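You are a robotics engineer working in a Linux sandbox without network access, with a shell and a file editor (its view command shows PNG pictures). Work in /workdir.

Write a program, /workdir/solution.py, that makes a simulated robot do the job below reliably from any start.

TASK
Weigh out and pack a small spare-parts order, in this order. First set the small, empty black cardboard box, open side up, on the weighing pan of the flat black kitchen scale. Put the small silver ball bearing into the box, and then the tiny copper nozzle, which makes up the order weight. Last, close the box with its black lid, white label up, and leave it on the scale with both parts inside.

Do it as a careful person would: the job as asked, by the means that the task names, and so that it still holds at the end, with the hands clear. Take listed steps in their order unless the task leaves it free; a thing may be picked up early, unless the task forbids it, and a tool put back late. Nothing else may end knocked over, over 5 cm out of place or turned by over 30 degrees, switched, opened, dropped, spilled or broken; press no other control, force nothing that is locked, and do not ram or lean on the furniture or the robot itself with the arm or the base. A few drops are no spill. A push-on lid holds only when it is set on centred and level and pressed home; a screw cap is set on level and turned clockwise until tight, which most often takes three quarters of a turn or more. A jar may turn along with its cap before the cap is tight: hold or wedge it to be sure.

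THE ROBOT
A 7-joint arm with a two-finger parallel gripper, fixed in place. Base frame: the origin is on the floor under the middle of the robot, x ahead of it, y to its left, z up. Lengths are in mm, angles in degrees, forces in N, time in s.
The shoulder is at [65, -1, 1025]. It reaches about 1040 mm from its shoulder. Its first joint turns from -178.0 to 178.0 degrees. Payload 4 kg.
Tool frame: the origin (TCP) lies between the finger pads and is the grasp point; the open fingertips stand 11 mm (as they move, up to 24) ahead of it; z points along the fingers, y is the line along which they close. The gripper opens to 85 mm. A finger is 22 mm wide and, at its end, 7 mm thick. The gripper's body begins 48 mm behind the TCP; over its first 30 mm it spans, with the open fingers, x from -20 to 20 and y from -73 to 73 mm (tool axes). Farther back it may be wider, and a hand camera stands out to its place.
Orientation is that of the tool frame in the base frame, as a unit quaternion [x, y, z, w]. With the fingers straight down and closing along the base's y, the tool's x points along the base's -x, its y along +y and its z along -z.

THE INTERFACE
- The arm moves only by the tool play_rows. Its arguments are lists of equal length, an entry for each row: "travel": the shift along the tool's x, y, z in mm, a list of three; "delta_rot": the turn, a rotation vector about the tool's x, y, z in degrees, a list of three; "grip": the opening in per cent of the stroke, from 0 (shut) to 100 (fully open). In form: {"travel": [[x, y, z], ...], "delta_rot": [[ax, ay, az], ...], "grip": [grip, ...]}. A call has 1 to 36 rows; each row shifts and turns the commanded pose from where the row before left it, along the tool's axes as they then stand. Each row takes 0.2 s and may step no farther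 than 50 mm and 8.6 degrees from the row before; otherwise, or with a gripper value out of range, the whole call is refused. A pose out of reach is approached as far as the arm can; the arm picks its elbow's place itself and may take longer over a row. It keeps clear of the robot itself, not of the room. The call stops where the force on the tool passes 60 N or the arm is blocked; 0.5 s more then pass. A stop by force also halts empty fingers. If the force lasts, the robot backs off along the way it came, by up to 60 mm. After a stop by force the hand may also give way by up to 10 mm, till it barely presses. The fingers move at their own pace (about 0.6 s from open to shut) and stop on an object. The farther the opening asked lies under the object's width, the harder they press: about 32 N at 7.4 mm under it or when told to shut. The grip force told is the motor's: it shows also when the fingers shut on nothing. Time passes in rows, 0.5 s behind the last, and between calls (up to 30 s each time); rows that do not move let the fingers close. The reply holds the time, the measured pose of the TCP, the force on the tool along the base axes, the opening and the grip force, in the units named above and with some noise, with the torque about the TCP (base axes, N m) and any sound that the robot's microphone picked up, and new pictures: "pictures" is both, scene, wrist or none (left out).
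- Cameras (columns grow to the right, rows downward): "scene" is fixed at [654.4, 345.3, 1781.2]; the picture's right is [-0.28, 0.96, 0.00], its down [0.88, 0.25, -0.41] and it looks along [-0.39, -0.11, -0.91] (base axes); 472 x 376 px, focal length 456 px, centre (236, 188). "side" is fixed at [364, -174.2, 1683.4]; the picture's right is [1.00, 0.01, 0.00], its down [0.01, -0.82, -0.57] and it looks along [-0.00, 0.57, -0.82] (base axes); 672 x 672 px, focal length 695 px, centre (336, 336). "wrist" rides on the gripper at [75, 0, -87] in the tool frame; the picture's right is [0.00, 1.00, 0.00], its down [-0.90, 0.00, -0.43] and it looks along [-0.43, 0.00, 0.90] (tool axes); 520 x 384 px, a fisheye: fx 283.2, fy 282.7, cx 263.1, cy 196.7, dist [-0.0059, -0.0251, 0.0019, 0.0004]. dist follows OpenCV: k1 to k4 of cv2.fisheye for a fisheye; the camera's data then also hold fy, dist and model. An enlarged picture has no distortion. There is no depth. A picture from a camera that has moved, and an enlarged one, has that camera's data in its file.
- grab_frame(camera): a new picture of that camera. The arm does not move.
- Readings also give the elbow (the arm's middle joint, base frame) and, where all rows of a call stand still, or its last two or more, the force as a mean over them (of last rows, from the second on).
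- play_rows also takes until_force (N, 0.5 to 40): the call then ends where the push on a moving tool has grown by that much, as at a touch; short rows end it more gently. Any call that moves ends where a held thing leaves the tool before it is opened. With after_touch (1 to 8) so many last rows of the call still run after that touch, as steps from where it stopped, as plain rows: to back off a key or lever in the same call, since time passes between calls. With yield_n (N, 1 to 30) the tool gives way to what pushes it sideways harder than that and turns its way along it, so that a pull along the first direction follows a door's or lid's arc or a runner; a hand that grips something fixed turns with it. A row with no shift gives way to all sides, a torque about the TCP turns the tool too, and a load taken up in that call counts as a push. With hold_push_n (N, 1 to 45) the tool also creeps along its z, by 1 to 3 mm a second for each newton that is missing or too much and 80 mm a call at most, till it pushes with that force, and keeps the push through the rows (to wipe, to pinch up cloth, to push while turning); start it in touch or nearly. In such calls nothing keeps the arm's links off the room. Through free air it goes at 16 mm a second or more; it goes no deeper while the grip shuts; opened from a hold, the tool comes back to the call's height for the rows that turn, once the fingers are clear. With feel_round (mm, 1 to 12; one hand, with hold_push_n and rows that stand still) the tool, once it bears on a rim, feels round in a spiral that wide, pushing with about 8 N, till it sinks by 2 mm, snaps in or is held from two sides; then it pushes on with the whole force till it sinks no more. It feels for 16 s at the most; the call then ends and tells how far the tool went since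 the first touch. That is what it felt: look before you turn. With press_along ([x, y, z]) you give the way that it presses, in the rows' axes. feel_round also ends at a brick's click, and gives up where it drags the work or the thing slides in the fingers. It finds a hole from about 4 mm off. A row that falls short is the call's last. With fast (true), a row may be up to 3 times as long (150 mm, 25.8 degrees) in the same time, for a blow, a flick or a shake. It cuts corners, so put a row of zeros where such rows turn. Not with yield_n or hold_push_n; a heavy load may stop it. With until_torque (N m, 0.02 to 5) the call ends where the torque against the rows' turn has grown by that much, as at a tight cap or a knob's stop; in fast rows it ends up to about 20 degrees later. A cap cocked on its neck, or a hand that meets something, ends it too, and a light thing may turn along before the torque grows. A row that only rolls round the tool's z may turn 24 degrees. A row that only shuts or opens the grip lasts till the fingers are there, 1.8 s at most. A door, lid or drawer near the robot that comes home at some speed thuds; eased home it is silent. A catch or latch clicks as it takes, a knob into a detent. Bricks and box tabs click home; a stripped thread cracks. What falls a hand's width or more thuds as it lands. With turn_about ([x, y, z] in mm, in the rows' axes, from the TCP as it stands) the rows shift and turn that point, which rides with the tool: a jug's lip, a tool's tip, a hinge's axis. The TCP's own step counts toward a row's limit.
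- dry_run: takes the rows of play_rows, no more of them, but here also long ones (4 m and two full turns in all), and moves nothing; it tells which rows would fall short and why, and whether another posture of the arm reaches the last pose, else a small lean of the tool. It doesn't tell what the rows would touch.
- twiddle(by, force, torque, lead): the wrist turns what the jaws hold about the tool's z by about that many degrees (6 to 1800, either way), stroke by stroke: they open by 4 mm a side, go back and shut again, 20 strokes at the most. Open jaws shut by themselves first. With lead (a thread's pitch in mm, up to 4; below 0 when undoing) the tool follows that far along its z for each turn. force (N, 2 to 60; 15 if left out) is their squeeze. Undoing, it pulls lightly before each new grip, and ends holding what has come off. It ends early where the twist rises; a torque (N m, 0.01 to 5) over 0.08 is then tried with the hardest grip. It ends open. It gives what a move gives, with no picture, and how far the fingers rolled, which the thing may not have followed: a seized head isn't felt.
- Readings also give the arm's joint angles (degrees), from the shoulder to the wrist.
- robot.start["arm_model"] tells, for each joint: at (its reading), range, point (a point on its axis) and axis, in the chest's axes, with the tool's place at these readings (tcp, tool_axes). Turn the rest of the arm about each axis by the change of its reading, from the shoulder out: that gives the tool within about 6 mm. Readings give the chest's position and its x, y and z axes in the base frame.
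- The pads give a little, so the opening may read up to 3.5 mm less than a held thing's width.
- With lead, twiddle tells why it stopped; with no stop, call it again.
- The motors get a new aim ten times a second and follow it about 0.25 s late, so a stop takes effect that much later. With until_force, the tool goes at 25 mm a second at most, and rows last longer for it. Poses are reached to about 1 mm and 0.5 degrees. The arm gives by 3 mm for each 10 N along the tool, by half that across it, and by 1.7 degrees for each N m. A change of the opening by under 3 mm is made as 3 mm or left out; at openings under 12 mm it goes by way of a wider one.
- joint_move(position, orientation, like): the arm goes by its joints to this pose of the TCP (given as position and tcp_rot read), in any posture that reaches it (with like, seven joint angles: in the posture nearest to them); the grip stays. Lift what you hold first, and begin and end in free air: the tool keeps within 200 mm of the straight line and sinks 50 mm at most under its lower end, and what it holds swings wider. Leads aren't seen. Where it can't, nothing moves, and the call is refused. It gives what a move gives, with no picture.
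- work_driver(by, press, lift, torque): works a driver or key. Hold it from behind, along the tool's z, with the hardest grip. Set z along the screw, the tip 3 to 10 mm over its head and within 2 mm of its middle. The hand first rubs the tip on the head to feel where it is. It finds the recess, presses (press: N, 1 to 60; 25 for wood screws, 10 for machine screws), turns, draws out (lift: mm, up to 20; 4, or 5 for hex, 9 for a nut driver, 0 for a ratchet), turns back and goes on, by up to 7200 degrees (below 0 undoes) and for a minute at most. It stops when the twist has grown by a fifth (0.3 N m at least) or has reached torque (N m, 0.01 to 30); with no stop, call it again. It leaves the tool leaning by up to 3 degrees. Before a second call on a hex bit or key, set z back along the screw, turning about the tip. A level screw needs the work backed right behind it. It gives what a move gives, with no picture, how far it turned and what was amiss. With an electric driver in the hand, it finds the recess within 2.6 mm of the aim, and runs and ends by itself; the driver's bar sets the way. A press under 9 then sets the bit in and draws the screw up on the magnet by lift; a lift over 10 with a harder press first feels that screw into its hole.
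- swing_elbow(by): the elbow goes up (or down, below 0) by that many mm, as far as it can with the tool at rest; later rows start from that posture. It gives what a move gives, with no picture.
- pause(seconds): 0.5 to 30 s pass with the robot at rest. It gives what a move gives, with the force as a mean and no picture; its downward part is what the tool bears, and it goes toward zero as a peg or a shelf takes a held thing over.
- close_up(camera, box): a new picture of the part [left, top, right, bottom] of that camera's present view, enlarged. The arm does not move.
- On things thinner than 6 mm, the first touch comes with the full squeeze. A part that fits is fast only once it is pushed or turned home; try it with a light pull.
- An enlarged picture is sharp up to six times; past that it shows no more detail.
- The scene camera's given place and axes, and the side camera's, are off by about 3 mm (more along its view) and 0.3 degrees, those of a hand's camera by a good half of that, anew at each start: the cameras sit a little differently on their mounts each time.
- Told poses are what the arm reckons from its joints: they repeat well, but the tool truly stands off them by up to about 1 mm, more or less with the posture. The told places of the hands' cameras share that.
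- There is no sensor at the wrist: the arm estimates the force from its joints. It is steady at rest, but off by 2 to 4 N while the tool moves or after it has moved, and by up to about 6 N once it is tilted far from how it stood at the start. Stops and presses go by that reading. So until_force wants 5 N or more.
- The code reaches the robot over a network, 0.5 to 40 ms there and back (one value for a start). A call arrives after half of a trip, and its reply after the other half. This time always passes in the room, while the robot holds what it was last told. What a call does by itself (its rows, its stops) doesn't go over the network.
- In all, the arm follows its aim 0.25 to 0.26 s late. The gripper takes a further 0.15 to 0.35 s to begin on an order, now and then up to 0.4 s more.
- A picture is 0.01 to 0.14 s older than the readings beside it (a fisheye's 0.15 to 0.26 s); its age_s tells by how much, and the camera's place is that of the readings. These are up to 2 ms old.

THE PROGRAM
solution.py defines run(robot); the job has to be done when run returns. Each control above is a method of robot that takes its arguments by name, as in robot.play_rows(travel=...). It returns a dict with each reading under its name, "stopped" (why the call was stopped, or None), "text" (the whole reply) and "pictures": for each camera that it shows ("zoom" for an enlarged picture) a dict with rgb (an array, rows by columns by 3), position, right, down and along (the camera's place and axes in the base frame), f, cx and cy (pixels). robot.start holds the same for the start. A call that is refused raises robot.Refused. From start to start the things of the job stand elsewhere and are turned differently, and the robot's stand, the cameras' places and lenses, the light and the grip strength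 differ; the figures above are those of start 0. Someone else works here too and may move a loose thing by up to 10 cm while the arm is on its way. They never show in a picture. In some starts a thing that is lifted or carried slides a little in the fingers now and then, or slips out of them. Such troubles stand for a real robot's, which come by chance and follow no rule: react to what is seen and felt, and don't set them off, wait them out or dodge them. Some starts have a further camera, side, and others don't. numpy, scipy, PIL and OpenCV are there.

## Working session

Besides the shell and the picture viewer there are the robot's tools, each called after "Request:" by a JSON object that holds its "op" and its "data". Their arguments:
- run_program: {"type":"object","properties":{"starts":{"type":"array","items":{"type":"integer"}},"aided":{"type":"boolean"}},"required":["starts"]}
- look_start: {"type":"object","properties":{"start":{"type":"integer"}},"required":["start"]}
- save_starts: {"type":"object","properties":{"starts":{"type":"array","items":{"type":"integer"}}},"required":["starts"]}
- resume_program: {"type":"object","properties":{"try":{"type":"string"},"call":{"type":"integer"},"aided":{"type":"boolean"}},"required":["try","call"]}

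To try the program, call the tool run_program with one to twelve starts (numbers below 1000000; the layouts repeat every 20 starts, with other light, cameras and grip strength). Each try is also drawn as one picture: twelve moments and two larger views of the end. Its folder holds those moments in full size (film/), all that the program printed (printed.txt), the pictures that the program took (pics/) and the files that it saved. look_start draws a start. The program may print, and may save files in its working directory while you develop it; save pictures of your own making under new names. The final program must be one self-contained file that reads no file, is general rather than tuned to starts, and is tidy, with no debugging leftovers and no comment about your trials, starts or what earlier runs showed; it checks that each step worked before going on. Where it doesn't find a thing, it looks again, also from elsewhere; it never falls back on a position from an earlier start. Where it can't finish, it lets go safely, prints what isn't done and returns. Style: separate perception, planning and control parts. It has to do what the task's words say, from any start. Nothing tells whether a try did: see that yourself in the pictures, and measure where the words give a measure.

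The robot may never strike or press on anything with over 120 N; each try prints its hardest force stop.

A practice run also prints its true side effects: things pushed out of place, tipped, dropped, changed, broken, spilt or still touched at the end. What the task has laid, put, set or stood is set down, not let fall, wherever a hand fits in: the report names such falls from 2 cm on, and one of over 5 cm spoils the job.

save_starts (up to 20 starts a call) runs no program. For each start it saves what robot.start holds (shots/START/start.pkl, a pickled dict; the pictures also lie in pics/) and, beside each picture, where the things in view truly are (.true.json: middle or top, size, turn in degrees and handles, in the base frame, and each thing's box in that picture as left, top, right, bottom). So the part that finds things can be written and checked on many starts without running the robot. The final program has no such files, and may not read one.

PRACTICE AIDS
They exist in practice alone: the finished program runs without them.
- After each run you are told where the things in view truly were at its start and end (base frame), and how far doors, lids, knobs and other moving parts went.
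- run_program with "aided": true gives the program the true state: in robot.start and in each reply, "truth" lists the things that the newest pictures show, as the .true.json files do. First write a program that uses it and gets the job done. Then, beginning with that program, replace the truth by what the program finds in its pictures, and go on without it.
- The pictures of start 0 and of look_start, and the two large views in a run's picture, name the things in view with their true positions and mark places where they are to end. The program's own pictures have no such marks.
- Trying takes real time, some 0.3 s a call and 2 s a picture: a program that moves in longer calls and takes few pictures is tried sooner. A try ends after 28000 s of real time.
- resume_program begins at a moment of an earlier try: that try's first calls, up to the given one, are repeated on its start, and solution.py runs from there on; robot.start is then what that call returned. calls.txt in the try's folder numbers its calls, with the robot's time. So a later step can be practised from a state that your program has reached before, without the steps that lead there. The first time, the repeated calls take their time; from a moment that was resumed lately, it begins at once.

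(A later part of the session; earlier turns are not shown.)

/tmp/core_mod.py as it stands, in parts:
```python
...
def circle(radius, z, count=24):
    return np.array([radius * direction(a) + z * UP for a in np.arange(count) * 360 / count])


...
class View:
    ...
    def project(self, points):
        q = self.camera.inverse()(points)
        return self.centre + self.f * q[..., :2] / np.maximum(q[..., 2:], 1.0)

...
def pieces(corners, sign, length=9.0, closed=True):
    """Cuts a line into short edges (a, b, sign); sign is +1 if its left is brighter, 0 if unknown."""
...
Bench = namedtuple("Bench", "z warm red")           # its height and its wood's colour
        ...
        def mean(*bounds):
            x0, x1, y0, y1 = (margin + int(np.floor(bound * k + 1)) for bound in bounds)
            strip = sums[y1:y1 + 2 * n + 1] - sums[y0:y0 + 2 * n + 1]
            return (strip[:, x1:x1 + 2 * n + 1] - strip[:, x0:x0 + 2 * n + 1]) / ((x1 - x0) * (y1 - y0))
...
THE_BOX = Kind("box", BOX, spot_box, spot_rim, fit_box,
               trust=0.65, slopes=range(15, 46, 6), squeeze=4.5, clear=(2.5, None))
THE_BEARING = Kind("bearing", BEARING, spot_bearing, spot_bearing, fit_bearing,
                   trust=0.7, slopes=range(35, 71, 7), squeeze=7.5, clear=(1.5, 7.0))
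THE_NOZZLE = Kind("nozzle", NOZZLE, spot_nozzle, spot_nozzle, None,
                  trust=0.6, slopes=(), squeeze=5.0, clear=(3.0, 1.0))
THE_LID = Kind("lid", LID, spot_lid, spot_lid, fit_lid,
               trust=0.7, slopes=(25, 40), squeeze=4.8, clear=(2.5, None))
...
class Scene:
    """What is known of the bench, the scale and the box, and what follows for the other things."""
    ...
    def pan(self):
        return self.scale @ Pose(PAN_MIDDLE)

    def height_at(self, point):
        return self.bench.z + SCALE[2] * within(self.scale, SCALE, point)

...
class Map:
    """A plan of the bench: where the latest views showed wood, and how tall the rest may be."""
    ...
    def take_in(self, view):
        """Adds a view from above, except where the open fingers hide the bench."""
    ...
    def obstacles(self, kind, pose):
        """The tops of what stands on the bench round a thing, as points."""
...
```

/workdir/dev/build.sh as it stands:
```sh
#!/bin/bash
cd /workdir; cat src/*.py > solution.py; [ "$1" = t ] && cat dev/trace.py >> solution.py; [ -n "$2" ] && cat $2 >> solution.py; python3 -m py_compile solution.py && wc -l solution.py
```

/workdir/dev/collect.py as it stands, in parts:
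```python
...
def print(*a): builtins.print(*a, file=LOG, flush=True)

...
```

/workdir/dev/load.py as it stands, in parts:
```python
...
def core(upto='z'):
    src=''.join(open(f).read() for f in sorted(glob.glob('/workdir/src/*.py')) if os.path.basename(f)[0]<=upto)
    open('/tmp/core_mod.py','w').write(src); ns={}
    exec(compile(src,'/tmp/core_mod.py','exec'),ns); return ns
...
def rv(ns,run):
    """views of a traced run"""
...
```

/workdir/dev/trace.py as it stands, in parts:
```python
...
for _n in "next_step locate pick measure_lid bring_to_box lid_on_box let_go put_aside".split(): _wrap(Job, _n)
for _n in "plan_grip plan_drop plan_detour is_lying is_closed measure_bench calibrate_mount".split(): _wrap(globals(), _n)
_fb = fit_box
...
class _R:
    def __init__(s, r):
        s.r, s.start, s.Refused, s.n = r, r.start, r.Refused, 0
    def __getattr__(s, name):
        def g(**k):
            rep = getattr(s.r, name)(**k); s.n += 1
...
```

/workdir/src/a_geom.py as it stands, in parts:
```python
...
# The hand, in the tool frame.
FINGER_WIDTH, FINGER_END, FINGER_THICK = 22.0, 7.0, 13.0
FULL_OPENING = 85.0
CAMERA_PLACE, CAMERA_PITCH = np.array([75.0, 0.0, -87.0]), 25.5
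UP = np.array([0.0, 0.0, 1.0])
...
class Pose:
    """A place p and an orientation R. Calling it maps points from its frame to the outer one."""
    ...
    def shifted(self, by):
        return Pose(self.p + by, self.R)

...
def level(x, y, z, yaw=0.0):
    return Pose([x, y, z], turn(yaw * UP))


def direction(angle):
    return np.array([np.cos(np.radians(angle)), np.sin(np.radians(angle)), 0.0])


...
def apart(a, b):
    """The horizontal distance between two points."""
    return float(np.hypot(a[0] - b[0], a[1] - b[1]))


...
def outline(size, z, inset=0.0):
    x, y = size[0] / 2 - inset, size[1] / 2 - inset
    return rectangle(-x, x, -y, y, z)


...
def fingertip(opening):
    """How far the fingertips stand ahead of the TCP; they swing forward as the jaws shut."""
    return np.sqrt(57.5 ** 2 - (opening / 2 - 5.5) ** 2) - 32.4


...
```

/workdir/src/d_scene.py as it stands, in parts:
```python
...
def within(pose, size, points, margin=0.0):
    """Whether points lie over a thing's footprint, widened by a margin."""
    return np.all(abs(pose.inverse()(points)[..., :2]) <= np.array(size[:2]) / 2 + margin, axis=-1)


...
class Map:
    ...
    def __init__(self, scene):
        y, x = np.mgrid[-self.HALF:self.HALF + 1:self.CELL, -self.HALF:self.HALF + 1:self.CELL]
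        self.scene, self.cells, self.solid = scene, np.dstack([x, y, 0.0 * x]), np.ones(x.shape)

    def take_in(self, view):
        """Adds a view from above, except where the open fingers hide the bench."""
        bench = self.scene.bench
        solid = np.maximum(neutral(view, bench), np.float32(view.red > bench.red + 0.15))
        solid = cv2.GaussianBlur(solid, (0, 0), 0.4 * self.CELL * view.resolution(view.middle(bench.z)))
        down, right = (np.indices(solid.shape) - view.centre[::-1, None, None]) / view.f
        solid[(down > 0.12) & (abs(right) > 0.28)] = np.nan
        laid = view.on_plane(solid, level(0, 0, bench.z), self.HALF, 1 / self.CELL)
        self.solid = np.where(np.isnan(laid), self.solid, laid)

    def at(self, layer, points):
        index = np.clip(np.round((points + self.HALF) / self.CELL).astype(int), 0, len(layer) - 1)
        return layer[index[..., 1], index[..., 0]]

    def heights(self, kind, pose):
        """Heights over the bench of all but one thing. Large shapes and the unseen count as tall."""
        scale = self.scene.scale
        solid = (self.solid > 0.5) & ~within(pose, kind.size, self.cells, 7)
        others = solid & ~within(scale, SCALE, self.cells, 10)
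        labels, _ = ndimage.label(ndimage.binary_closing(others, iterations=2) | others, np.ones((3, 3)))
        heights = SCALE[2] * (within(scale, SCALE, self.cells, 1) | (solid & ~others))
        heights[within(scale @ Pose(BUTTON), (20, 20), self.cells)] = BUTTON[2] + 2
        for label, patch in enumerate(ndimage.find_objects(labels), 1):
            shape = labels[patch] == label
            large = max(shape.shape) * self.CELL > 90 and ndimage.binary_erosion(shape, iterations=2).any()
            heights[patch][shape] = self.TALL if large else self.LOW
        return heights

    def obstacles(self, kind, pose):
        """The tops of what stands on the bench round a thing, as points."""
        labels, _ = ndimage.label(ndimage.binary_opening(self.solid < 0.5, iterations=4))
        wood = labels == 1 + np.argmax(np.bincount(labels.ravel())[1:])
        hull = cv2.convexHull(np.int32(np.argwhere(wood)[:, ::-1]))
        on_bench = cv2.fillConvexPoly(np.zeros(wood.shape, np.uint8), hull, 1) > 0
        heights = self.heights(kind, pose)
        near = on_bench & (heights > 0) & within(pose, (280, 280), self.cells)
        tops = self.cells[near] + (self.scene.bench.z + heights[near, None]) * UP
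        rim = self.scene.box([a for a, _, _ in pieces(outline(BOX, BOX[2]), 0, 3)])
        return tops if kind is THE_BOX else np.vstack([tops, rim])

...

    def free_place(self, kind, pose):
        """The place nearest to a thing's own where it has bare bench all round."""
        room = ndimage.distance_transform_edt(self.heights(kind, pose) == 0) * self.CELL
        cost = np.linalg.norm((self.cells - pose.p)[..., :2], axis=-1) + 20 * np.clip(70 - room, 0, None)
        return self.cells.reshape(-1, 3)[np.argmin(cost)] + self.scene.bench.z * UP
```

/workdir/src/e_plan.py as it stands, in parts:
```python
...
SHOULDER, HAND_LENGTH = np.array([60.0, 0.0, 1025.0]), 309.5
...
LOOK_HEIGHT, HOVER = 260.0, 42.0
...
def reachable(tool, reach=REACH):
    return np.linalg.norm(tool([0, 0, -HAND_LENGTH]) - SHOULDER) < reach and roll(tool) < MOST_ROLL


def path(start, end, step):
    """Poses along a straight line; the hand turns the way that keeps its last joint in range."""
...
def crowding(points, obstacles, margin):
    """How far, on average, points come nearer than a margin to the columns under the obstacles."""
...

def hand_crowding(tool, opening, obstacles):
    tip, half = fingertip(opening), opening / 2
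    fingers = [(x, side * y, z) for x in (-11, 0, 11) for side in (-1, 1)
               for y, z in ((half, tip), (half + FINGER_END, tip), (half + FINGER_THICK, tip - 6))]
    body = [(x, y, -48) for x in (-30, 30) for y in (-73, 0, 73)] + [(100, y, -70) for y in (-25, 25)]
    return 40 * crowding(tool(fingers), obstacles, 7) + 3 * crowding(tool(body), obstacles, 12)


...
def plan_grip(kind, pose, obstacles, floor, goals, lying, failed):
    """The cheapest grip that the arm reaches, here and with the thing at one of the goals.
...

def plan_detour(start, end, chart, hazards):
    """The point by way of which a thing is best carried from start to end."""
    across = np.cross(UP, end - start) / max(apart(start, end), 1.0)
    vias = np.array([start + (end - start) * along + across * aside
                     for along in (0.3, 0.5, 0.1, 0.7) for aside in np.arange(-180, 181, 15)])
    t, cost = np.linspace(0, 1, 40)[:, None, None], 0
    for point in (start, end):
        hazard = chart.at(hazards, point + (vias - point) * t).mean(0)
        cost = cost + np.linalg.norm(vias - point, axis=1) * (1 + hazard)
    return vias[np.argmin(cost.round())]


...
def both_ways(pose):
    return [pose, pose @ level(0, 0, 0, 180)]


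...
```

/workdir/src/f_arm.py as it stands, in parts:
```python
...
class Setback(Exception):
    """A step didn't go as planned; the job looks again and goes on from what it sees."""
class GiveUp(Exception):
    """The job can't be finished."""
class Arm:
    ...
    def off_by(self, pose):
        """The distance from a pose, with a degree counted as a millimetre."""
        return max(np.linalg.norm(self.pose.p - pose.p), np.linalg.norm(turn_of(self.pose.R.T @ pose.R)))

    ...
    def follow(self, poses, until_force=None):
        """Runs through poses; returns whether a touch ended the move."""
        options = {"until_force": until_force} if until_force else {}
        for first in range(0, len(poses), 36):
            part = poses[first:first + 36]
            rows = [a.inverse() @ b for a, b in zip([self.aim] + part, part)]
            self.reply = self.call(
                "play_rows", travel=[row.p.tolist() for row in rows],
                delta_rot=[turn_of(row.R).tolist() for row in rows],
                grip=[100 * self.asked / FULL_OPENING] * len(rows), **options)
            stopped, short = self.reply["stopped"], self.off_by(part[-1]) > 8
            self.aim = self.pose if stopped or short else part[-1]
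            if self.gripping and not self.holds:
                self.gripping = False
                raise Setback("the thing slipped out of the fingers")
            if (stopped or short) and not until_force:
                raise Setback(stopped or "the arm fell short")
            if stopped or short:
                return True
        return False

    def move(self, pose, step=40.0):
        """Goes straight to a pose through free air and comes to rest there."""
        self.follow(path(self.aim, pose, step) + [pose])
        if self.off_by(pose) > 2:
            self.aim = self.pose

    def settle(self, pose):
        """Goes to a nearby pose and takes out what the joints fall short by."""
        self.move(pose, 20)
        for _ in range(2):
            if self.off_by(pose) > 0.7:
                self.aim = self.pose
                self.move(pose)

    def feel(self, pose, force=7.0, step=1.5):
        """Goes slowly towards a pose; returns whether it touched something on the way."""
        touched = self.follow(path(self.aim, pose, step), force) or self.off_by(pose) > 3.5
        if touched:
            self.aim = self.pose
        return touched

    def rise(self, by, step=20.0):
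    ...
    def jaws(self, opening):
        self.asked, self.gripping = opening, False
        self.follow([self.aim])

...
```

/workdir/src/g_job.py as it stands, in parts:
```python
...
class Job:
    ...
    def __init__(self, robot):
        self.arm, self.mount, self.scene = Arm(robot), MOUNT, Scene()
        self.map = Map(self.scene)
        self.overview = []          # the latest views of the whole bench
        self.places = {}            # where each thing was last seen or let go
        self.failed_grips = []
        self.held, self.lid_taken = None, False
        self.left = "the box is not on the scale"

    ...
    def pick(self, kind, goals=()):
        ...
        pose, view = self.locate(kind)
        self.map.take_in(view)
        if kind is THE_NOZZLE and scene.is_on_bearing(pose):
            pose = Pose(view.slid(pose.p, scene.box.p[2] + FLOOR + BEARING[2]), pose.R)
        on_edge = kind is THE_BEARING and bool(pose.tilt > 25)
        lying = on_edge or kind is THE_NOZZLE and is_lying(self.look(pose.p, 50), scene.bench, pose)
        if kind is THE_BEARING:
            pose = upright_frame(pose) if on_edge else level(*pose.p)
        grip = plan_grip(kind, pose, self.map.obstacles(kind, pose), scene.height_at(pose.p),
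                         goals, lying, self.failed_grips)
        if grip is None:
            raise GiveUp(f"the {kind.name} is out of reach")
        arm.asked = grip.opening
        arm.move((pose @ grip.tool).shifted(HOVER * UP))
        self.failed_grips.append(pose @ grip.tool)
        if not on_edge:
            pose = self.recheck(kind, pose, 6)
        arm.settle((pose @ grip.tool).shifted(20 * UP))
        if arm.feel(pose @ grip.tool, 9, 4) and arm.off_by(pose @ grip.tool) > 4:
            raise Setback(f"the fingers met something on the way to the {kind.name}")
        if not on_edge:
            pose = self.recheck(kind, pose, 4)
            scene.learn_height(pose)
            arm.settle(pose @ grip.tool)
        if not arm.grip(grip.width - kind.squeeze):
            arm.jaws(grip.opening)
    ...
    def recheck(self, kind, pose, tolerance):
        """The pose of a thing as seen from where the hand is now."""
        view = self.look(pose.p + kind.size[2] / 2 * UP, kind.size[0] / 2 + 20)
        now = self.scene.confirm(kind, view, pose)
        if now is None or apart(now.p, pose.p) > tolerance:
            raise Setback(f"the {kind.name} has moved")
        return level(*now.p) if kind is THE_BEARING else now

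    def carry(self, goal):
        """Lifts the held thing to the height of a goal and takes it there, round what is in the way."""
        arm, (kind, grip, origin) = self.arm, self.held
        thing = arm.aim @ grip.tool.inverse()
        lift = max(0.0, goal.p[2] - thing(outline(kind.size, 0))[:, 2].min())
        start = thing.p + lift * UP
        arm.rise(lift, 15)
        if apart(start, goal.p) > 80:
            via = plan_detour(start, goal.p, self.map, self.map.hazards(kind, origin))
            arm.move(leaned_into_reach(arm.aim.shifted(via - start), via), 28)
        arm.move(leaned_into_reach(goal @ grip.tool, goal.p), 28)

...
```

View /workdir/v/a.png

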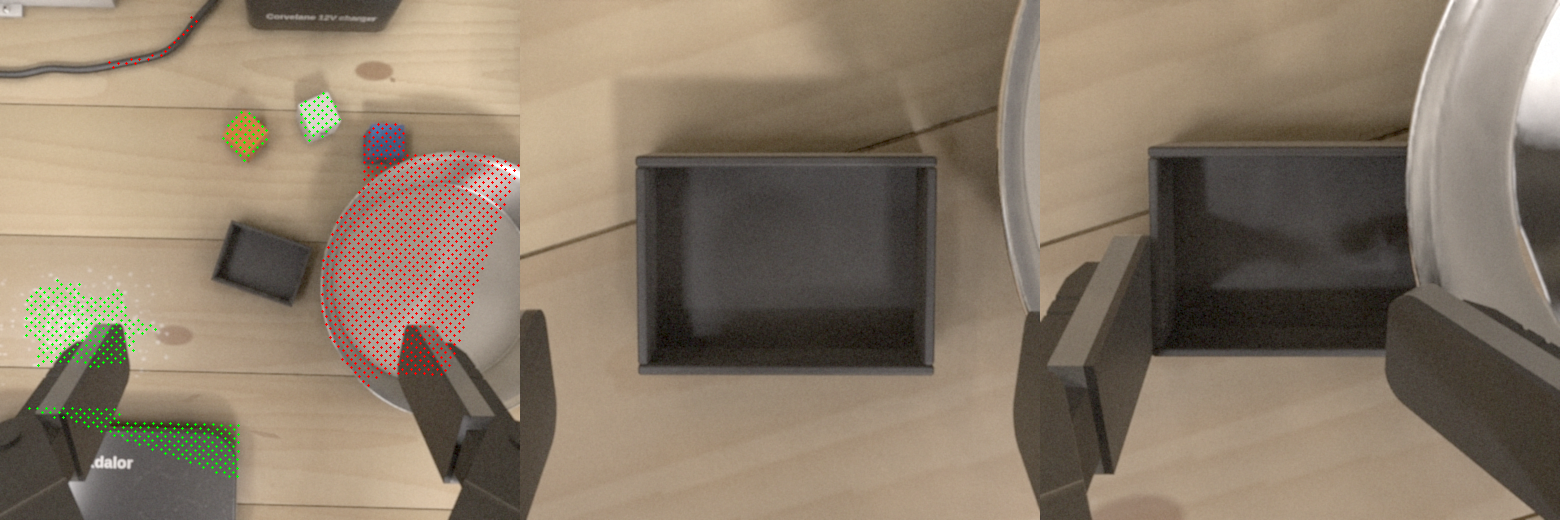

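```bash
cd /workdir; grep -n "RAISED" runs/018_start18/log.txt | cut -c1-12,80-220 | tail -11; awk '/next_step/{n++} n==11' runs/018_start18/log.txt | grep -v "fit_box\|glimpse" | cut -c1-200 | head -14; echo; grep -B6 -A3 "RAISED Setback the arm fell short" runs/018_start1/log.txt | cut -c1-220
```

```text
114:pick( bo) RAISED Setback the fingers met something on the way to the box TRUE [617.0, 590.0, 887.0] y-62.0 t0 foot880.0
137:pick( bo) RAISED Setback the arm fell short TRUE [619.0, 595.0, 890.0] y-63.0 t6 foot880.0
154:pick( bo) RAISED Setback the fingers met something on the way to the box TRUE [614.0, 605.0, 887.0] y-65.0 t0 foot880.0
174:pick( bo) RAISED Setback the box has moved TRUE [611.0, 613.0, 887.0] y-69.0 t0 foot880.0
194:pick( bo) RAISED Setback the box has moved TRUE [612.0, 619.0, 887.0] y-70.0 t0 foot880.0
213:pick( bo) RAISED Setback the box has moved TRUE [612.0, 622.0, 887.0] y-72.0 t0 foot880.0
232:pick( bo) RAISED Setback the box has moved TRUE [611.0, 628.0, 887.0] y-71.0 t0 foot880.0
252:pick( bo) RAISED Setback the box has moved TRUE [609.0, 634.0, 887.0] y-70.0 t0 foot880.0
272:pick( bo) RAISED Setback the box has moved TRUE [607.0, 639.0, 887.0] y-70.0 t0 foot880.0
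290:pick( bo) RAISED Setback the fingers met something on the way to the box TRUE [605.0, 647.0, 887.0] y-71.0 t0 foot880.0
310:pick( bo) RAISED Setback the box has moved TRUE [606.0, 652.0, 887.0] y-73.0 t0 foot880.0
next_step() -> _sb2 0.5s
   #141 play_ n2 [583.4 582.5 1030.0 y48.0 t25.6] w84.7/0.0 F[0.6, -0.2, 0.2] j3=-19.2 j4=30.5 t136.6  
find( box V59 [613.6 615.7 881. ] 16 True) -> 0.90[611.9 622.1 879.6 y15.0 t0.0] 0.0s TRUE [613.0, 617.0, 887.0] y-68.0 t0 foot880.0
find( box V60 [611.9 622.1 879.6] 12) -> 0.95[613.0 616.3 880.3 y111.5 t0.0] 0.4s TRUE [613.0, 617.0, 887.0] y-68.0 t0 foot880.0
locate( box) -> ([613.0 616.3 880.3 y111.5 t0.0],V59) 0.5s TRUE [613.0, 617.0, 887.0] y-68.0 t0 foot880.0
plan_grip(box [613.0 616.3 880.3 y111.5 t0.0] arr(1474, 3) 879.57 ([409.7 507.5 909.6 y45.0 t0.0],[409.7 507.5 909.6 y-135.0 t0.0]) False ([570.2 560.8 905.3 y25.0 t15.0],[604.9 572.4 905.0 y27.3 t21.
   #144 play_ n6 [598.8 611.0 948.0 y21.5 t27.1] w66.0/0.1 F[-0.1, 0.3, 1.0] j3=-7.3 j4=22.8 t138.9  
confirm( box V61 [613.0 616.3 880.3 y111.5 t0.0]) -> [613.1 616.1 880.0 y111.5 t0.0] 0.1s TRUE [613.0, 617.0, 887.0] y-68.0 t0 foot880.0
   #146 play_ n3 [600.3 610.2 926.5 y21.7 t27.1] w66.5/1.8 F[0.9, -1.3, 3.1] j3=-6.9 j4=26.7 t140.1  
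   #147 play_ n2 [599.1 611.1 924.9 y21.6 t27.0] w66.5/1.9 F[1.1, -1.3, 4.2] j3=-7.1 j4=27.2 t141.0  
   #148 play_ n5 [597.9 611.6 906.0 y21.6 t27.0] w66.5/1.4 F[0.8, 0.2, 5.2] j3=-9.9 j4=30.1 t142.5  
confirm( box V62 [613.1 616.1 880.0 y111.5 t0.0]) -> [611.8 622.5 879.4 y107.9 t0.0] 0.4s TRUE [612.0, 622.0, 887.0] y-72.0 t0 foot880.0
pick( box ([409.7 507.5 909.6 y45.0 t0.0],[409.7 507.5 909.6 y-135.0 t0.0])) RAISED Setback the box has moved TRUE [612.0, 622.0, 887.0] y-72.0 t0 foot880.0
   #150 play_ n4 [598.7 611.7 945.5 y21.4 t26.9] w66.0/0.0 F[1.2, 0.0, 1.4] j3=-10.2 j4=23.2 t144.2  
```

```bash
cd /workdir; grep -n "let_go\|INJECTED\|in_place\|find_scale\|put_aside" runs/018_start1/log.txt | cut -c1-160; grep -n "reach\|short" runs/018_start1/log.txt | cut -c1-260 | head -5; n=$(grep -n "let_go" runs/018_start1/log.txt | sed -n 2p | cut -d: -f1); sed -n "$((n-8)),$((n))p" runs/018_start1/log.txt | cut -c1-200
```

```text
11:find_scale( V6 [396.4 576.7 877.9] 220) -> True 0.5s
23:INJECTED scale
42:scale_is_in_place( V13) -> False 0.0s
52:put_aside() -> None 0.2s
54:find_scale( V14 [380.  513.3 879.7] 130) -> True 0.3s
69:let_go() -> None 0.0s
97:scale_is_in_place( V27) -> True 0.0s
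107:find_scale( V28 [429.5 460.3 879.9] 110) -> True 0.2s
152:find_scale( V37 [429.5 460.3 880.5] 110) -> True 0.2s
198:find_scale( V47 [431.2 462.  880.5] 110) -> True 0.2s
242:let_go() -> None 0.0s
   #159 play_ n16 [439.5 474.8 935.0 y44.9 t0.7] w44.5/15.1 F[-1.3, -0.2, 1.5] j3=-8.1 j4=58.2 t185.2  
   #160 play_ n20 [440.1 475.8 925.6 y44.9 t1.1] w45.2/17.9 F[-1.4, -2.4, 12.9] j3=-8.1 j4=59.5 t189.7  
measure_lid() -> [440.7 476.5 901.1 y44.6 t0.4] 0.0s TRUE [441.0, 476.0, 908.0] y45.0 t0 foot901.0
is_closed([440.7 476.5 901.1 y44.6 t0.4] [439.7 471.8 897.6 y44.6 t0.0]) -> True 0.0s
   #162 play_ n2 [440.3 476.3 925.6 y44.9 t1.1] w45.2/18.7 F[-0.9, -1.6, 12.5] j3=-8.1 j4=59.5 t190.6  
   #163 play_ n1 [440.2 476.0 924.9 y44.9 t1.1] w57.3/0.2 F[-0.2, -1.1, 0.4] j3=-8.1 j4=59.6 t192.2  
   #164 play_ n4 [439.2 475.2 957.5 y44.9 t0.7] w57.3/0.1 F[-0.4, -1.6, -0.7] j3=-8.2 j4=55.6 t193.5  
   #165 play_ n4 [439.5 474.6 999.5 y44.9 t0.7] w57.3/0.0 F[-1.5, 0.5, -0.3] j3=-8.2 j4=49.6 t194.8  
let_go() -> None 0.0s
```

```bash
cd /workdir; for r in runs/018_start{0,1,2,3,4,5,7} runs/017_start12{0,1,2}; do n=$(grep -n "^is_closed" $r/log.txt | head -1 | cut -d: -f1); echo $r; sed -n "$((n-3)),$((n+3))p" $r/log.txt | grep "^   #" | cut -c1-170; done; sed -n 158,166p runs/018_start1/calls.txt
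```

```text
runs/018_start0
   #158 play_ n16 [410.2 513.0 935.6 y45.0 t0.7] w44.1/14.7 F[1.4, -0.2, 2.4] j3=-19.5 j4=53.4 t179.3  
   #159 play_ n20 [411.1 513.5 927.2 y44.9 t0.6] w44.8/17.1 F[0.1, 0.3, 4.5] j3=-19.4 j4=54.1 t183.5 stopped in row 18: the force on the tool changed b 
   #161 play_ n2 [411.0 513.5 927.2 y44.9 t0.6] w44.8/17.3 F[0.2, 0.5, 3.6] j3=-19.4 j4=54.1 t184.5  
   #162 play_ n1 [411.0 512.9 927.5 y44.9 t0.7] w57.2/0.1 F[0.8, 1.1, 2.3] j3=-19.5 j4=54.6 t185.6  
   #163 play_ n4 [410.6 512.9 969.5 y45.0 t0.7] w57.2/0.1 F[-0.3, 0.3, -0.5] j3=-19.5 j4=49.4 t186.9  
runs/018_start1
   #159 play_ n16 [439.5 474.8 935.0 y44.9 t0.7] w44.5/15.1 F[-1.3, -0.2, 1.5] j3=-8.1 j4=58.2 t185.2  
   #160 play_ n20 [440.1 475.8 925.6 y44.9 t1.1] w45.2/17.9 F[-1.4, -2.4, 12.9] j3=-8.1 j4=59.5 t189.7  
   #162 play_ n2 [440.3 476.3 925.6 y44.9 t1.1] w45.2/18.7 F[-0.9, -1.6, 12.5] j3=-8.1 j4=59.5 t190.6  
   #163 play_ n1 [440.2 476.0 924.9 y44.9 t1.1] w57.3/0.2 F[-0.2, -1.1, 0.4] j3=-8.1 j4=59.6 t192.2  
   #164 play_ n4 [439.2 475.2 957.5 y44.9 t0.7] w57.3/0.1 F[-0.4, -1.6, -0.7] j3=-8.2 j4=55.6 t193.5  
runs/018_start2
   #143 play_ n16 [413.0 445.1 935.0 y44.9 t0.5] w44.0/17.0 F[-0.4, 0.9, 1.2] j3=-8.0 j4=69.4 t165.2  
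   #144 play_ n20 [413.4 445.7 926.0 y44.9 t0.6] w44.8/20.4 F[-2.2, 0.9, 1.8] j3=-8.0 j4=70.2 t169.6 stopped in row 20: the force on the tool changed b 
   #146 play_ n2 [412.7 444.8 926.1 y44.9 t0.6] w44.8/19.4 F[-1.5, 0.8, 1.1] j3=-8.0 j4=70.5 t170.6  
   #147 play_ n1 [412.7 444.8 926.1 y44.9 t0.5] w57.2/0.1 F[-1.4, 0.9, 0.7] j3=-8.0 j4=70.5 t171.7  
   #148 play_ n4 [413.5 445.6 968.0 y44.9 t0.6] w57.2/0.0 F[-1.1, 0.7, 0.5] j3=-8.2 j4=65.7 t173.0  
runs/018_start3
   #188 play_ n16 [442.9 546.6 934.6 y44.9 t0.9] w44.0/15.0 F[0.2, -0.5, 0.7] j3=-13.4 j4=35.1 t211.7  
   #189 play_ n20 [443.1 546.9 925.5 y44.8 t0.7] w44.8/21.1 F[-1.0, -0.4, 1.6] j3=-13.2 j4=36.5 t216.3 stopped in row 20: the force on the tool changed b 
   #191 play_ n2 [442.6 546.1 925.4 y44.8 t0.7] w44.8/20.7 F[-1.0, 0.3, 0.7] j3=-13.2 j4=36.9 t217.3  
   #192 play_ n1 [442.6 546.0 925.3 y44.9 t0.7] w57.1/0.1 F[-0.7, 0.3, 0.2] j3=-13.2 j4=36.9 t218.4  
   #193 play_ n4 [442.9 546.8 966.8 y44.8 t0.7] w57.1/0.1 F[0.2, -1.3, 2.0] j3=-13.0 j4=29.1 t219.7  
runs/018_start4
   #174 play_ n16 [443.0 477.1 937.2 y44.9 t0.6] w44.0/17.1 F[-2.3, -0.4, 5.2] j3=-18.0 j4=54.5 t197.5  
   #175 play_ n20 [443.2 477.4 924.8 y44.8 t0.8] w44.8/20.1 F[-2.5, 1.7, 1.6] j3=-17.8 j4=55.4 t202.1 stopped in row 20: the force on the tool changed b 
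   #177 play_ n2 [443.2 477.4 924.9 y44.8 t0.8] w44.8/20.1 F[-2.3, 1.9, 0.7] j3=-17.8 j4=55.5 t203.1  
   #178 play_ n1 [443.1 477.3 924.7 y44.8 t0.8] w57.1/0.1 F[-2.4, 1.8, 0.0] j3=-17.8 j4=55.5 t204.0  
   #179 play_ n4 [442.2 477.5 966.8 y44.8 t0.8] w57.1/0.1 F[-0.9, 0.4, -1.2] j3=-17.8 j4=50.4 t205.3  
runs/018_start5
   #140 play_ n16 [407.4 512.0 935.5 y46.1 t0.1] w44.4/15.8 F[0.2, 1.8, 4.2] j3=-9.7 j4=53.7 t153.1  
   #141 play_ n20 [407.4 512.3 924.8 y46.0 t0.1] w45.1/17.4 F[-0.2, 1.4, 1.4] j3=-9.6 j4=54.9 t157.4 stopped in row 19: the force on the tool changed b 
   #143 play_ n2 [407.3 512.0 925.0 y46.0 t0.4] w45.1/18.1 F[-0.2, 1.3, 0.9] j3=-9.6 j4=54.1 t158.3  
   #144 play_ n1 [407.3 512.0 925.0 y46.0 t0.4] w57.1/0.1 F[-0.2, 1.7, 0.2] j3=-9.6 j4=54.1 t159.5  
   #145 play_ n4 [407.4 512.2 967.1 y46.0 t0.4] w57.1/0.1 F[0.9, 0.5, -0.3] j3=-9.6 j4=48.7 t160.8  
runs/018_start7
   #143 play_ n16 [446.9 551.9 933.1 y44.8 t0.1] w44.5/12.7 F[-1.2, 3.5, 1.1] j3=-14.0 j4=30.5 t168.4  
   #144 play_ n20 [448.1 552.7 925.6 y44.8 t0.0] w44.8/16.8 F[-1.3, 3.5, 2.4] j3=-13.9 j4=31.4 t172.9 stopped in row 20: the force on the tool changed b 
   #146 play_ n2 [448.1 552.8 925.6 y44.8 t0.0] w44.8/16.3 F[-1.2, 3.6, 2.6] j3=-13.9 j4=31.4 t173.9  
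   #147 play_ n1 [448.1 552.8 925.4 y44.8 t0.0] w57.2/0.1 F[-0.9, 3.5, 1.3] j3=-13.9 j4=31.4 t174.9  
   #148 play_ n4 [447.4 552.3 967.7 y44.8 t0.0] w57.2/0.1 F[1.0, 1.4, 1.0] j3=-13.5 j4=22.7 t176.2  
runs/017_start120
   #114 play_ n16 [406.8 511.3 936.0 y45.2 t1.0] w44.5/10.1 F[1.0, 1.0, -0.8] j3=-24.4 j4=55.1 t145.5  
   #115 play_ n20 [407.0 512.0 926.4 y45.2 t1.1] w44.9/12.3 F[0.1, -1.3, 2.3] j3=-24.2 j4=56.5 t149.7 stopped in row 19: the force on the tool changed b 
   #117 play_ n2 [406.9 512.0 926.5 y45.2 t1.3] w44.9/12.6 F[0.3, -0.8, 1.1] j3=-24.2 j4=56.6 t150.8  
   #118 play_ n1 [406.9 510.9 926.3 y45.2 t1.1] w57.6/0.1 F[0.3, 0.0, -0.2] j3=-24.2 j4=56.3 t151.9  
   #119 play_ n4 [407.0 511.3 968.6 y45.3 t1.1] w57.6/0.1 F[0.8, -0.5, 0.7] j3=-24.3 j4=51.1 t153.3  
runs/017_start121
   #112 play_ n16 [443.8 476.6 936.5 y45.0 t0.4] w44.5/14.2 F[-1.0, -1.3, 4.5] j3=-10.9 j4=56.3 t137.8  
   #113 play_ n20 [443.5 477.2 921.8 y45.2 t1.0] w44.9/16.5 F[0.9, -1.1, 10.6] j3=-10.6 j4=57.9 t142.3  
   #115 play_ n2 [443.6 477.4 921.9 y45.2 t1.0] w44.9/15.8 F[1.3, -0.9, 9.4] j3=-10.6 j4=57.9 t143.3  
   #116 play_ n1 [443.5 477.4 922.0 y45.0 t0.8] w57.3/0.0 F[1.4, -0.4, 0.6] j3=-10.6 j4=57.6 t144.9  
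   #117 play_ n4 [443.7 476.1 957.4 y45.0 t0.8] w57.3/0.1 F[-0.5, 1.2, 0.7] j3=-10.7 j4=53.6 t146.2  
runs/017_start122
   #129 play_ n16 [405.5 440.1 933.2 y45.0 t0.8] w43.9/16.9 F[1.9, -1.0, 1.7] j3=2.7 j4=72.4 t152.3  
   #130 play_ n20 [405.8 440.1 924.9 y45.0 t0.8] w44.9/19.7 F[3.6, 0.0, 2.2] j3=2.6 j4=73.2 t156.2 stopped in row 17: the force on the tool changed b 
   #132 play_ n2 [405.1 439.3 925.1 y45.0 t0.6] w44.9/19.8 F[1.5, 0.5, 2.3] j3=2.6 j4=73.4 t157.2  
   #133 play_ n1 [405.1 439.3 925.1 y45.0 t0.6] w57.3/0.0 F[1.7, 0.5, 2.0] j3=2.6 j4=73.4 t158.3  
   #134 play_ n4 [405.9 440.0 967.4 y45.0 t0.8] w57.3/0.1 F[1.0, -0.8, 0.3] j3=2.5 j4=68.7 t159.6  
158 181.4 s play_rows
159 185.2 s play_rows
160 189.7 s play_rows
161 189.7 s close_up
162 190.6 s play_rows
163 192.2 s play_rows
164 193.5 s play_rows
165 194.8 s play_rows
166 196.5 s play_rows
```

```bash
cd /workdir; cp -r src /tmp/src_bak2; python3 - <<'EOF'
def sub(f,a,b):
    s=open(f).read(); assert s.count(a)==1,(f,a,s.count(a)); open(f,'w').write(s.replace(a,b))
sub('src/a_geom.py','''FINGER_WIDTH, FINGER_END, FINGER_THICK = 22.0, 7.0, 13.0
''','''FINGER_WIDTH, FINGER_END = 22.0, 7.0
FINGER_PROFILE = ((0, 0), (FINGER_END, 0), (13, 6), (22, 35))       # out from the pad, back from the tip
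''')
sub('src/e_plan.py','''def hand_crowding(tool, opening, obstacles):
    tip, half = fingertip(opening), opening / 2
    fingers = [(x, side * y, z) for x in (-11, 0, 11) for side in (-1, 1)
               for y, z in ((half, tip), (half + FINGER_END, tip), (half + FINGER_THICK, tip - 6))]
    body = [(x, y, -48) for x in (-30, 30) for y in (-73, 0, 73)] + [(100, y, -70) for y in (-25, 25)]
    return 40 * crowding(tool(fingers), obstacles, 7) + 3 * crowding(tool(body), obstacles, 12)
''','''def finger_points(opening):
    return [(x * FINGER_WIDTH / 2, side * (opening / 2 + out), fingertip(opening) - back)
            for x in (-1, 0, 1) for side in (-1, 1) for out, back in FINGER_PROFILE]


def is_hemmed_in(tool, opening, obstacles):
    """Whether a finger would come down on something tall, or right beside it."""
    return crowding(tool(finger_points(opening)), obstacles[obstacles[:, 2] > tool.p[2] + 20], 8) > 0


def hand_crowding(tool, opening, obstacles):
    body = [(x, y, -48) for x in (-30, 30) for y in (-73, 0, 73)] + [(100, y, -70) for y in (-25, 25)]
    return (50 * crowding(tool(finger_points(opening)), obstacles, 7) + 3 * crowding(tool(body), obstacles, 12)
            + 60 * is_hemmed_in(tool, opening, obstacles))
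''')
sub('src/e_plan.py','''def plan_detour(''','''def plan_slide(kind, pose, grip, obstacles):
    """The short shift over the bench that gives a thing and the hand round it the most room."""
    def cost(shift):
        moved = pose.shifted(shift)
        sides = moved([a for a, _, _ in pieces(outline(kind.size, 0), 0)])
        return (50 * crowding(sides, obstacles, 15) + hand_crowding(moved @ grip.tool, grip.opening + 10, obstacles)
                + 0.3 * apart(moved.p, SHOULDER) + 1000 * (not reachable(moved @ grip.tool)))
    return min((40 * direction(angle) for angle in range(0, 360, 15)), key=cost)


def plan_detour(''')
sub('src/f_arm.py','''            stopped, short = self.reply["stopped"], self.off_by(part[-1]) > 8
            self.aim = self.pose if stopped or short else part[-1]
            if self.gripping and not self.holds:
                self.gripping = False
                raise Setback("the thing slipped out of the fingers")
            if (stopped or short) and not until_force:
                raise Setback(stopped or "the arm fell short")
            if stopped or short:
                return True
        return False
''','''            stopped, short = self.reply["stopped"], not until_force and self.off_by(part[-1]) > 8
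            self.aim = self.pose if stopped or short else part[-1]
            if self.gripping and not self.holds:
                self.gripping = False
                raise Setback("the thing slipped out of the fingers")
            if stopped and until_force:
                return True
            if stopped or short:
                raise Setback(stopped or "the arm fell short")
        return False
''')
sub('src/f_arm.py','''        """Goes slowly towards a pose; returns whether it touched something on the way."""
        touched = self.follow(path(self.aim, pose, step), force) or self.off_by(pose) > 3.5
        if touched:
            self.aim = self.pose
        return touched
''','''        """Goes slowly towards a pose; returns whether it touched something, and then barely presses."""
        stopped = self.follow(path(self.aim, pose, step), force)
        held_back = not stopped and self.off_by(pose) > 3.5
        if held_back:
            self.follow([self.pose])
        return stopped or held_back
''')
sub('src/g_job.py','''        self.failed_grips = []
''','''        self.failed_grips, self.slides_left = [], 3
''')
sub('src/g_job.py','''        grip = plan_grip(kind, pose, self.map.obstacles(kind, pose), scene.height_at(pose.p),
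                         goals, lying, self.failed_grips)
        if grip is None:
            raise GiveUp(f"the {kind.name} is out of reach")
        arm.asked = grip.opening
        arm.move((pose @ grip.tool).shifted(HOVER * UP))
        self.failed_grips.append(pose @ grip.tool)
        if not on_edge:
            pose = self.recheck(kind, pose, 6)
        arm.settle(''','''        obstacles = self.map.obstacles(kind, pose)
        grip = plan_grip(kind, pose, obstacles, scene.height_at(pose.p), goals, lying, self.failed_grips)
        if grip is None:
            raise GiveUp(f"the {kind.name} is out of reach")
        arm.asked = grip.opening
        arm.move((pose @ grip.tool).shifted(HOVER * UP))
        if not on_edge:
            pose = self.recheck(kind, pose, 6)
            self.make_room(kind, pose, grip, obstacles)
        self.failed_grips.append(pose @ grip.tool)
        arm.settle(''')
sub('src/g_job.py','''    def carry(self, goal):''','''    def make_room(self, kind, pose, grip, obstacles):
        """Where the fingers don't fit round a thing, rests them on it, shut, and slides it clear."""
        arm, tool = self.arm, pose @ grip.tool
        failures = sum(apart(tool.p, old.p) < 25 for old in self.failed_grips)
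        on_bench = pose.tilt < 5 and pose.p[2] < self.scene.bench.z + 6
        if on_bench and self.slides_left and (failures > 1 or is_hemmed_in(tool, grip.opening, obstacles)):
            self.slides_left -= 1
            arm.jaws(0)
            arm.settle(tool.shifted((kind.size[2] + 8) * UP))
            arm.feel(tool.shifted(-8 * UP))
            start = arm.aim.shifted(-3 * UP)
            arm.follow([start] + path(start, start.shifted(plan_slide(kind, pose, grip, obstacles)), 5))
            raise Setback(f"the {kind.name} had to be slid clear first")

    def carry(self, goal):''')
sub('dev/trace.py','"plan_grip plan_drop','"plan_slide plan_grip plan_drop')
sub('dev/trace.py','''        s.r, s.start, s.Refused, s.n = r, r.start, r.Refused, 0
''','''        s.r, s.start, s.Refused, s.n = r, r.start, r.Refused, 0
        if "wrist" not in (s.start.get("pictures") or {}): s.start = dict(s.start, pictures=r.grab_frame(camera="wrist")["pictures"])
''')
EOF
grep -n FINGER_THICK src/*.py
cat > dev/t_hem.py <<'EOF'
from load import *
import re
from multiprocessing import Pool
ns=core(); globals().update(ns)
K={k.name:k for k in (THE_BOX,THE_BEARING,THE_NOZZLE,THE_LID)}
def picks(run):
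    V=rv(ns,run); C=pickle.load(open(f'/workdir/runs/{run}/scene_calls.pkl','rb'))
    c=C[-1]; sc=Scene(); sc.bench=Bench(*c['bench']); sc.scale=Pose(*c['scale'][1:])
    m=Map(sc)
    for i in range(1,7): m.take_in(V[i])
    L=open(f'/workdir/runs/{run}/log.txt').read().split('\n'); done=set()
    for l in L:
        a=re.match(r'locate\( (\w+)\) -> \(\[(\S+) (\S+) (\S+) y(\S+) t\S+\],V(\d+)',l)
        if a: last=a
        if l.startswith('plan_grip') and last[1] not in done:
            done.add(last[1]); kind=K[last[1]]; pose=level(*map(float,last.groups()[1:5])); v=V[int(last[6])]
            m.take_in(v); sc.box=pose if kind is THE_BOX else sc.pan
            yield kind,pose,m,sc,v
def one(run):
    out=[]; rng=np.random.default_rng(1)
    for kind,pose,m,sc,v in picks(run):
        ob=m.obstacles(kind,pose); goals=both_ways(sc.pan.shifted(12*UP)) if kind in (THE_BOX,THE_LID) else ()
        g=plan_grip(kind,pose,ob,sc.bench.z,goals,False,[])
        t=pose@g.tool; ob=ob[ob[:,2]>sc.bench.z+3]
        out.append(f"{kind.name}:{'HEMMED' if is_hemmed_in(t,g.opening,ob) else ''}{hand_crowding(t,g.opening,ob):.0f}/w{g.width:.0f}+{g.opening-g.width:.0f}/t{t.tilt:.0f}")
    return run+' '+' '.join(out)
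if __name__=='__main__':
    cv2.setNumThreads(1)
    R=[os.path.basename(d) for p in sys.argv[1:] for d in sorted(glob.glob(f'/workdir/runs/{p}*')) if os.path.exists(d+'/scene_calls.pkl')]
    for l in Pool(4).map(one,R): print(l)
EOF
cd dev; time python3 t_hem.py 011 012 017_start12[0-5]
```

```text
011_start10 box:0/w54+12/t0 bearing:0/w22+12/t0 nozzle:0/w8+12/t0 lid:0/w59+12/t0
011_start11 box:0/w40+12/t0 bearing:0/w22+12/t0 nozzle:0/w8+12/t0 lid:0/w45+12/t0
011_start12 box:0/w40+12/t0 bearing:0/w22+12/t12 nozzle:HEMMED67/w8+12/t0 lid:0/w45+12/t0
011_start4 box:0/w40+12/t0 bearing:0/w22+12/t0 nozzle:0/w8+12/t0 lid:0/w45+12/t0
011_start6 box:0/w40+12/t0 bearing:0/w22+12/t6 nozzle:0/w8+12/t0 lid:0/w59+12/t0
011_start7 box:0/w40+12/t9 bearing:0/w22+12/t0 nozzle:0/w8+12/t0 lid:HEMMED86/w45+12/t0
011_start8 box:0/w40+12/t0 bearing:0/w22+12/t0 nozzle:0/w8+12/t0 lid:0/w45+12/t0
011_start9 box:0/w40+12/t0 bearing:0/w22+12/t0 nozzle:0/w8+12/t0 lid:0/w45+12/t0
012_start13 box:0/w40+12/t0 bearing:0/w22+12/t3 nozzle:0/w8+12/t0 lid:0/w45+12/t0
012_start14 box:0/w40+12/t15 bearing:0/w22+12/t0 nozzle:0/w8+12/t0 lid:0/w45+12/t0
012_start15 box:0/w40+12/t0 bearing:4/w22+12/t0 nozzle:0/w8+12/t0 lid:0/w45+12/t0
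012_start16 box:7/w40+12/t0 bearing:4/w22+12/t0 nozzle:0/w8+12/t0 lid:0/w45+12/t0
012_start17 box:0/w40+12/t0 bearing:0/w22+12/t0 nozzle:1/w8+12/t0 lid:0/w45+12/t0
012_start18 box:1/w54+12/t15 bearing:3/w22+12/t6 nozzle:0/w8+12/t0 lid:6/w45+12/t0
012_start19 box:0/w40+12/t0 bearing:0/w22+12/t0 nozzle:0/w8+12/t0 lid:1/w45+12/t0
017_start120 box:2/w54+12/t0 bearing:0/w22+12/t0 nozzle:0/w8+12/t0 lid:0/w45+12/t0
017_start121 box:HEMMED65/w54+12/t0 bearing:0/w22+12/t0 nozzle:0/w8+12/t0 lid:0/w45+12/t0
017_start122 box:0/w40+12/t0 bearing:4/w22+12/t0 nozzle:0/w8+12/t0 lid:0/w45+12/t0
017_start123 box:0/w40+12/t0 bearing:0/w22+12/t0 nozzle:1/w8+12/t9 lid:0/w45+12/t0
017_start124 box:0/w40+12/t0 bearing:0/w22+12/t0 nozzle:0/w8+12/t0 lid:0/w45+12/t0
017_start125 box:7/w40+12/t0 bearing:0/w22+12/t0 nozzle:0/w8+12/t0 lid:3/w45+12/t0
real	0m10.166s
user	0m17.635s
sys	0m1.546s
```

```bash
cd /workdir/dev; cat > t_hem2.py <<'EOF'
from t_hem import *
ims=[]
for a in sys.argv[1:]:
    run,name=a.split(':')
    for kind,pose,m,sc,v in picks(run):
        if kind.name==name:
            ob=m.obstacles(kind,pose); I=im(v).copy()
            for p in ob:
                q=v.project(p*[1,1,0]+[0,0,880]); cv2.circle(I,tuple(q.round().astype(int).tolist()),1,(0,0,255) if p[2]>950 else (0,255,0),-1)
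            ims.append(cv2.resize(I,(520,520))); break
cv2.imwrite('/workdir/v/a.png',np.hstack(ims))
EOF
python3 t_hem2.py 011_start12:nozzle 011_start7:lid 017_start121:box
```

```text
(no output)
```

View /workdir/v/a.png

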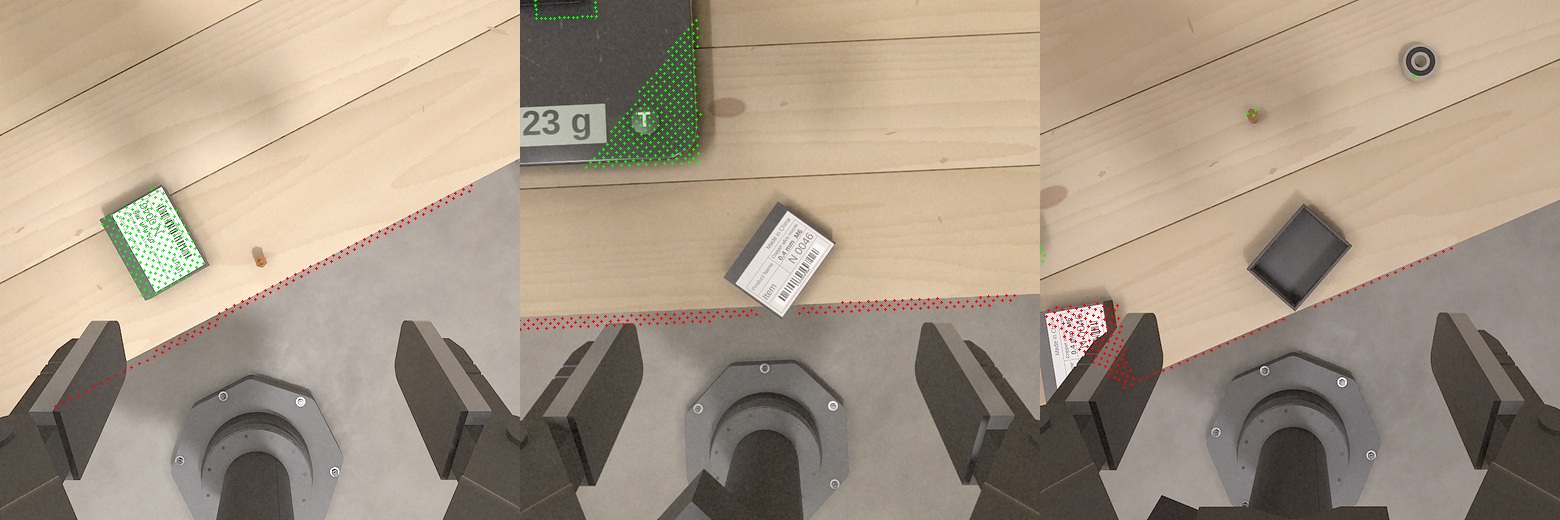

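```bash
cd /workdir; python3 - <<'EOF'
def sub(f,a,b):
    s=open(f).read(); assert s.count(a)==1,(f,a,s.count(a)); open(f,'w').write(s.replace(a,b))
sub('src/d_scene.py','''        self.scene, self.cells, self.solid = scene, np.dstack([x, y, 0.0 * x]), np.ones(x.shape)
''','''        self.scene, self.cells = scene, np.dstack([x, y, 0.0 * x])
        self.solid, self.on_bench = np.ones(x.shape), np.zeros(x.shape, bool)
''')
sub('src/d_scene.py','''        self.solid = np.where(np.isnan(laid), self.solid, laid)
''','''        self.solid = np.where(np.isnan(laid), self.solid, laid)
        labels, count = ndimage.label(ndimage.binary_opening(self.solid < 0.5, iterations=4))
        if count:
            wood = labels == 1 + np.argmax(np.bincount(labels.ravel())[1:])
            hull = cv2.convexHull(np.int32(np.argwhere(wood)[:, ::-1]))
            self.on_bench = ndimage.binary_erosion(cv2.fillConvexPoly(np.uint8(wood), hull, 1), iterations=5)
''')
sub('src/d_scene.py','''        """Heights over the bench of all but one thing. Large shapes and the unseen count as tall."""
        scale = self.scene.scale
        solid = (self.solid > 0.5) & ~within(pose, kind.size, self.cells, 7)
''','''        """Heights of all but one thing. Large shapes, the unseen and what is off the bench count as tall."""
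        scale = self.scene.scale
        solid = (self.solid > 0.5) & self.on_bench & ~within(pose, kind.size, self.cells, 7)
''')
sub('src/d_scene.py','''            heights[patch][shape] = self.TALL if large else self.LOW
        return heights
''','''            heights[patch][shape] = self.TALL if large else self.LOW
        return np.where(self.on_bench | (heights > 0), heights, self.TALL)
''')
sub('src/d_scene.py','''        labels, _ = ndimage.label(ndimage.binary_opening(self.solid < 0.5, iterations=4))
        wood = labels == 1 + np.argmax(np.bincount(labels.ravel())[1:])
        hull = cv2.convexHull(np.int32(np.argwhere(wood)[:, ::-1]))
        on_bench = cv2.fillConvexPoly(np.zeros(wood.shape, np.uint8), hull, 1) > 0
        heights = self.heights(kind, pose)
        near = on_bench & (heights > 0) & within(pose, (280, 280), self.cells)
''','''        heights = self.heights(kind, pose)
        near = (self.on_bench | (heights < self.TALL)) & (heights > 0) & within(pose, (280, 280), self.cells)
''')
sub('src/d_scene.py','''    def free_place(self, kind, pose):
        """The place nearest to a thing's own where it has bare bench all round."""
        room = ndimage.distance_transform_edt(self.heights(kind, pose) == 0) * self.CELL
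        cost = np.linalg.norm((self.cells - pose.p)[..., :2], axis=-1) + 20 * np.clip(70 - room, 0, None)
''','''    def room(self, kind, pose):
        """How far the bare bench reaches round each place, but for one thing."""
        return ndimage.distance_transform_edt(self.heights(kind, pose) == 0) * self.CELL

    def free_place(self, kind, pose):
        """The place nearest to a thing's own where it has bare bench all round."""
        cost = np.linalg.norm((self.cells - pose.p)[..., :2], axis=-1) + 20 * (70 - self.room(kind, pose)).clip(0)
''')
sub('src/e_plan.py','''def plan_slide(kind, pose, grip, obstacles):
    """The short shift over the bench that gives a thing and the hand round it the most room."""
    def cost(shift):
        moved = pose.shifted(shift)
        sides = moved([a for a, _, _ in pieces(outline(kind.size, 0), 0)])
        return (50 * crowding(sides, obstacles, 15) + hand_crowding(moved @ grip.tool, grip.opening + 10, obstacles)
                + 0.3 * apart(moved.p, SHOULDER) + 1000 * (not reachable(moved @ grip.tool)))
''','''def plan_slide(kind, pose, grip, chart):
    """The short shift over the bench that gives a thing and the hand round it the most room."""
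    room, obstacles = chart.room(kind, pose), chart.obstacles(kind, pose)

    def cost(shift):
        moved = pose.shifted(shift)
        sides, tool = moved([a for a, _, _ in pieces(outline(kind.size, 0), 0)]), moved @ grip.tool
        return (30 * (20 - chart.at(room, sides)).clip(0).mean() + hand_crowding(tool, grip.opening + 10, obstacles)
                + 0.3 * apart(moved.p, SHOULDER) + 1000 * (not reachable(tool)))
''')
sub('src/g_job.py','plan_slide(kind, pose, grip, obstacles)','plan_slide(kind, pose, grip, self.map)')
EOF
cd dev;  python3 t_hem.py 011 012 017 018 | grep "HEMM\|:[0-9][0-9]"; cd ..; dev/build.sh t; sed -n 20,25p runs/018_start18/calls.txt
```

```text
1428 solution.py
20 26.8 s play_rows
21 26.8 s close_up
22 28.6 s play_rows
23 30.3 s play_rows
24 30.3 s close_up
25 35.5 s play_rows
```

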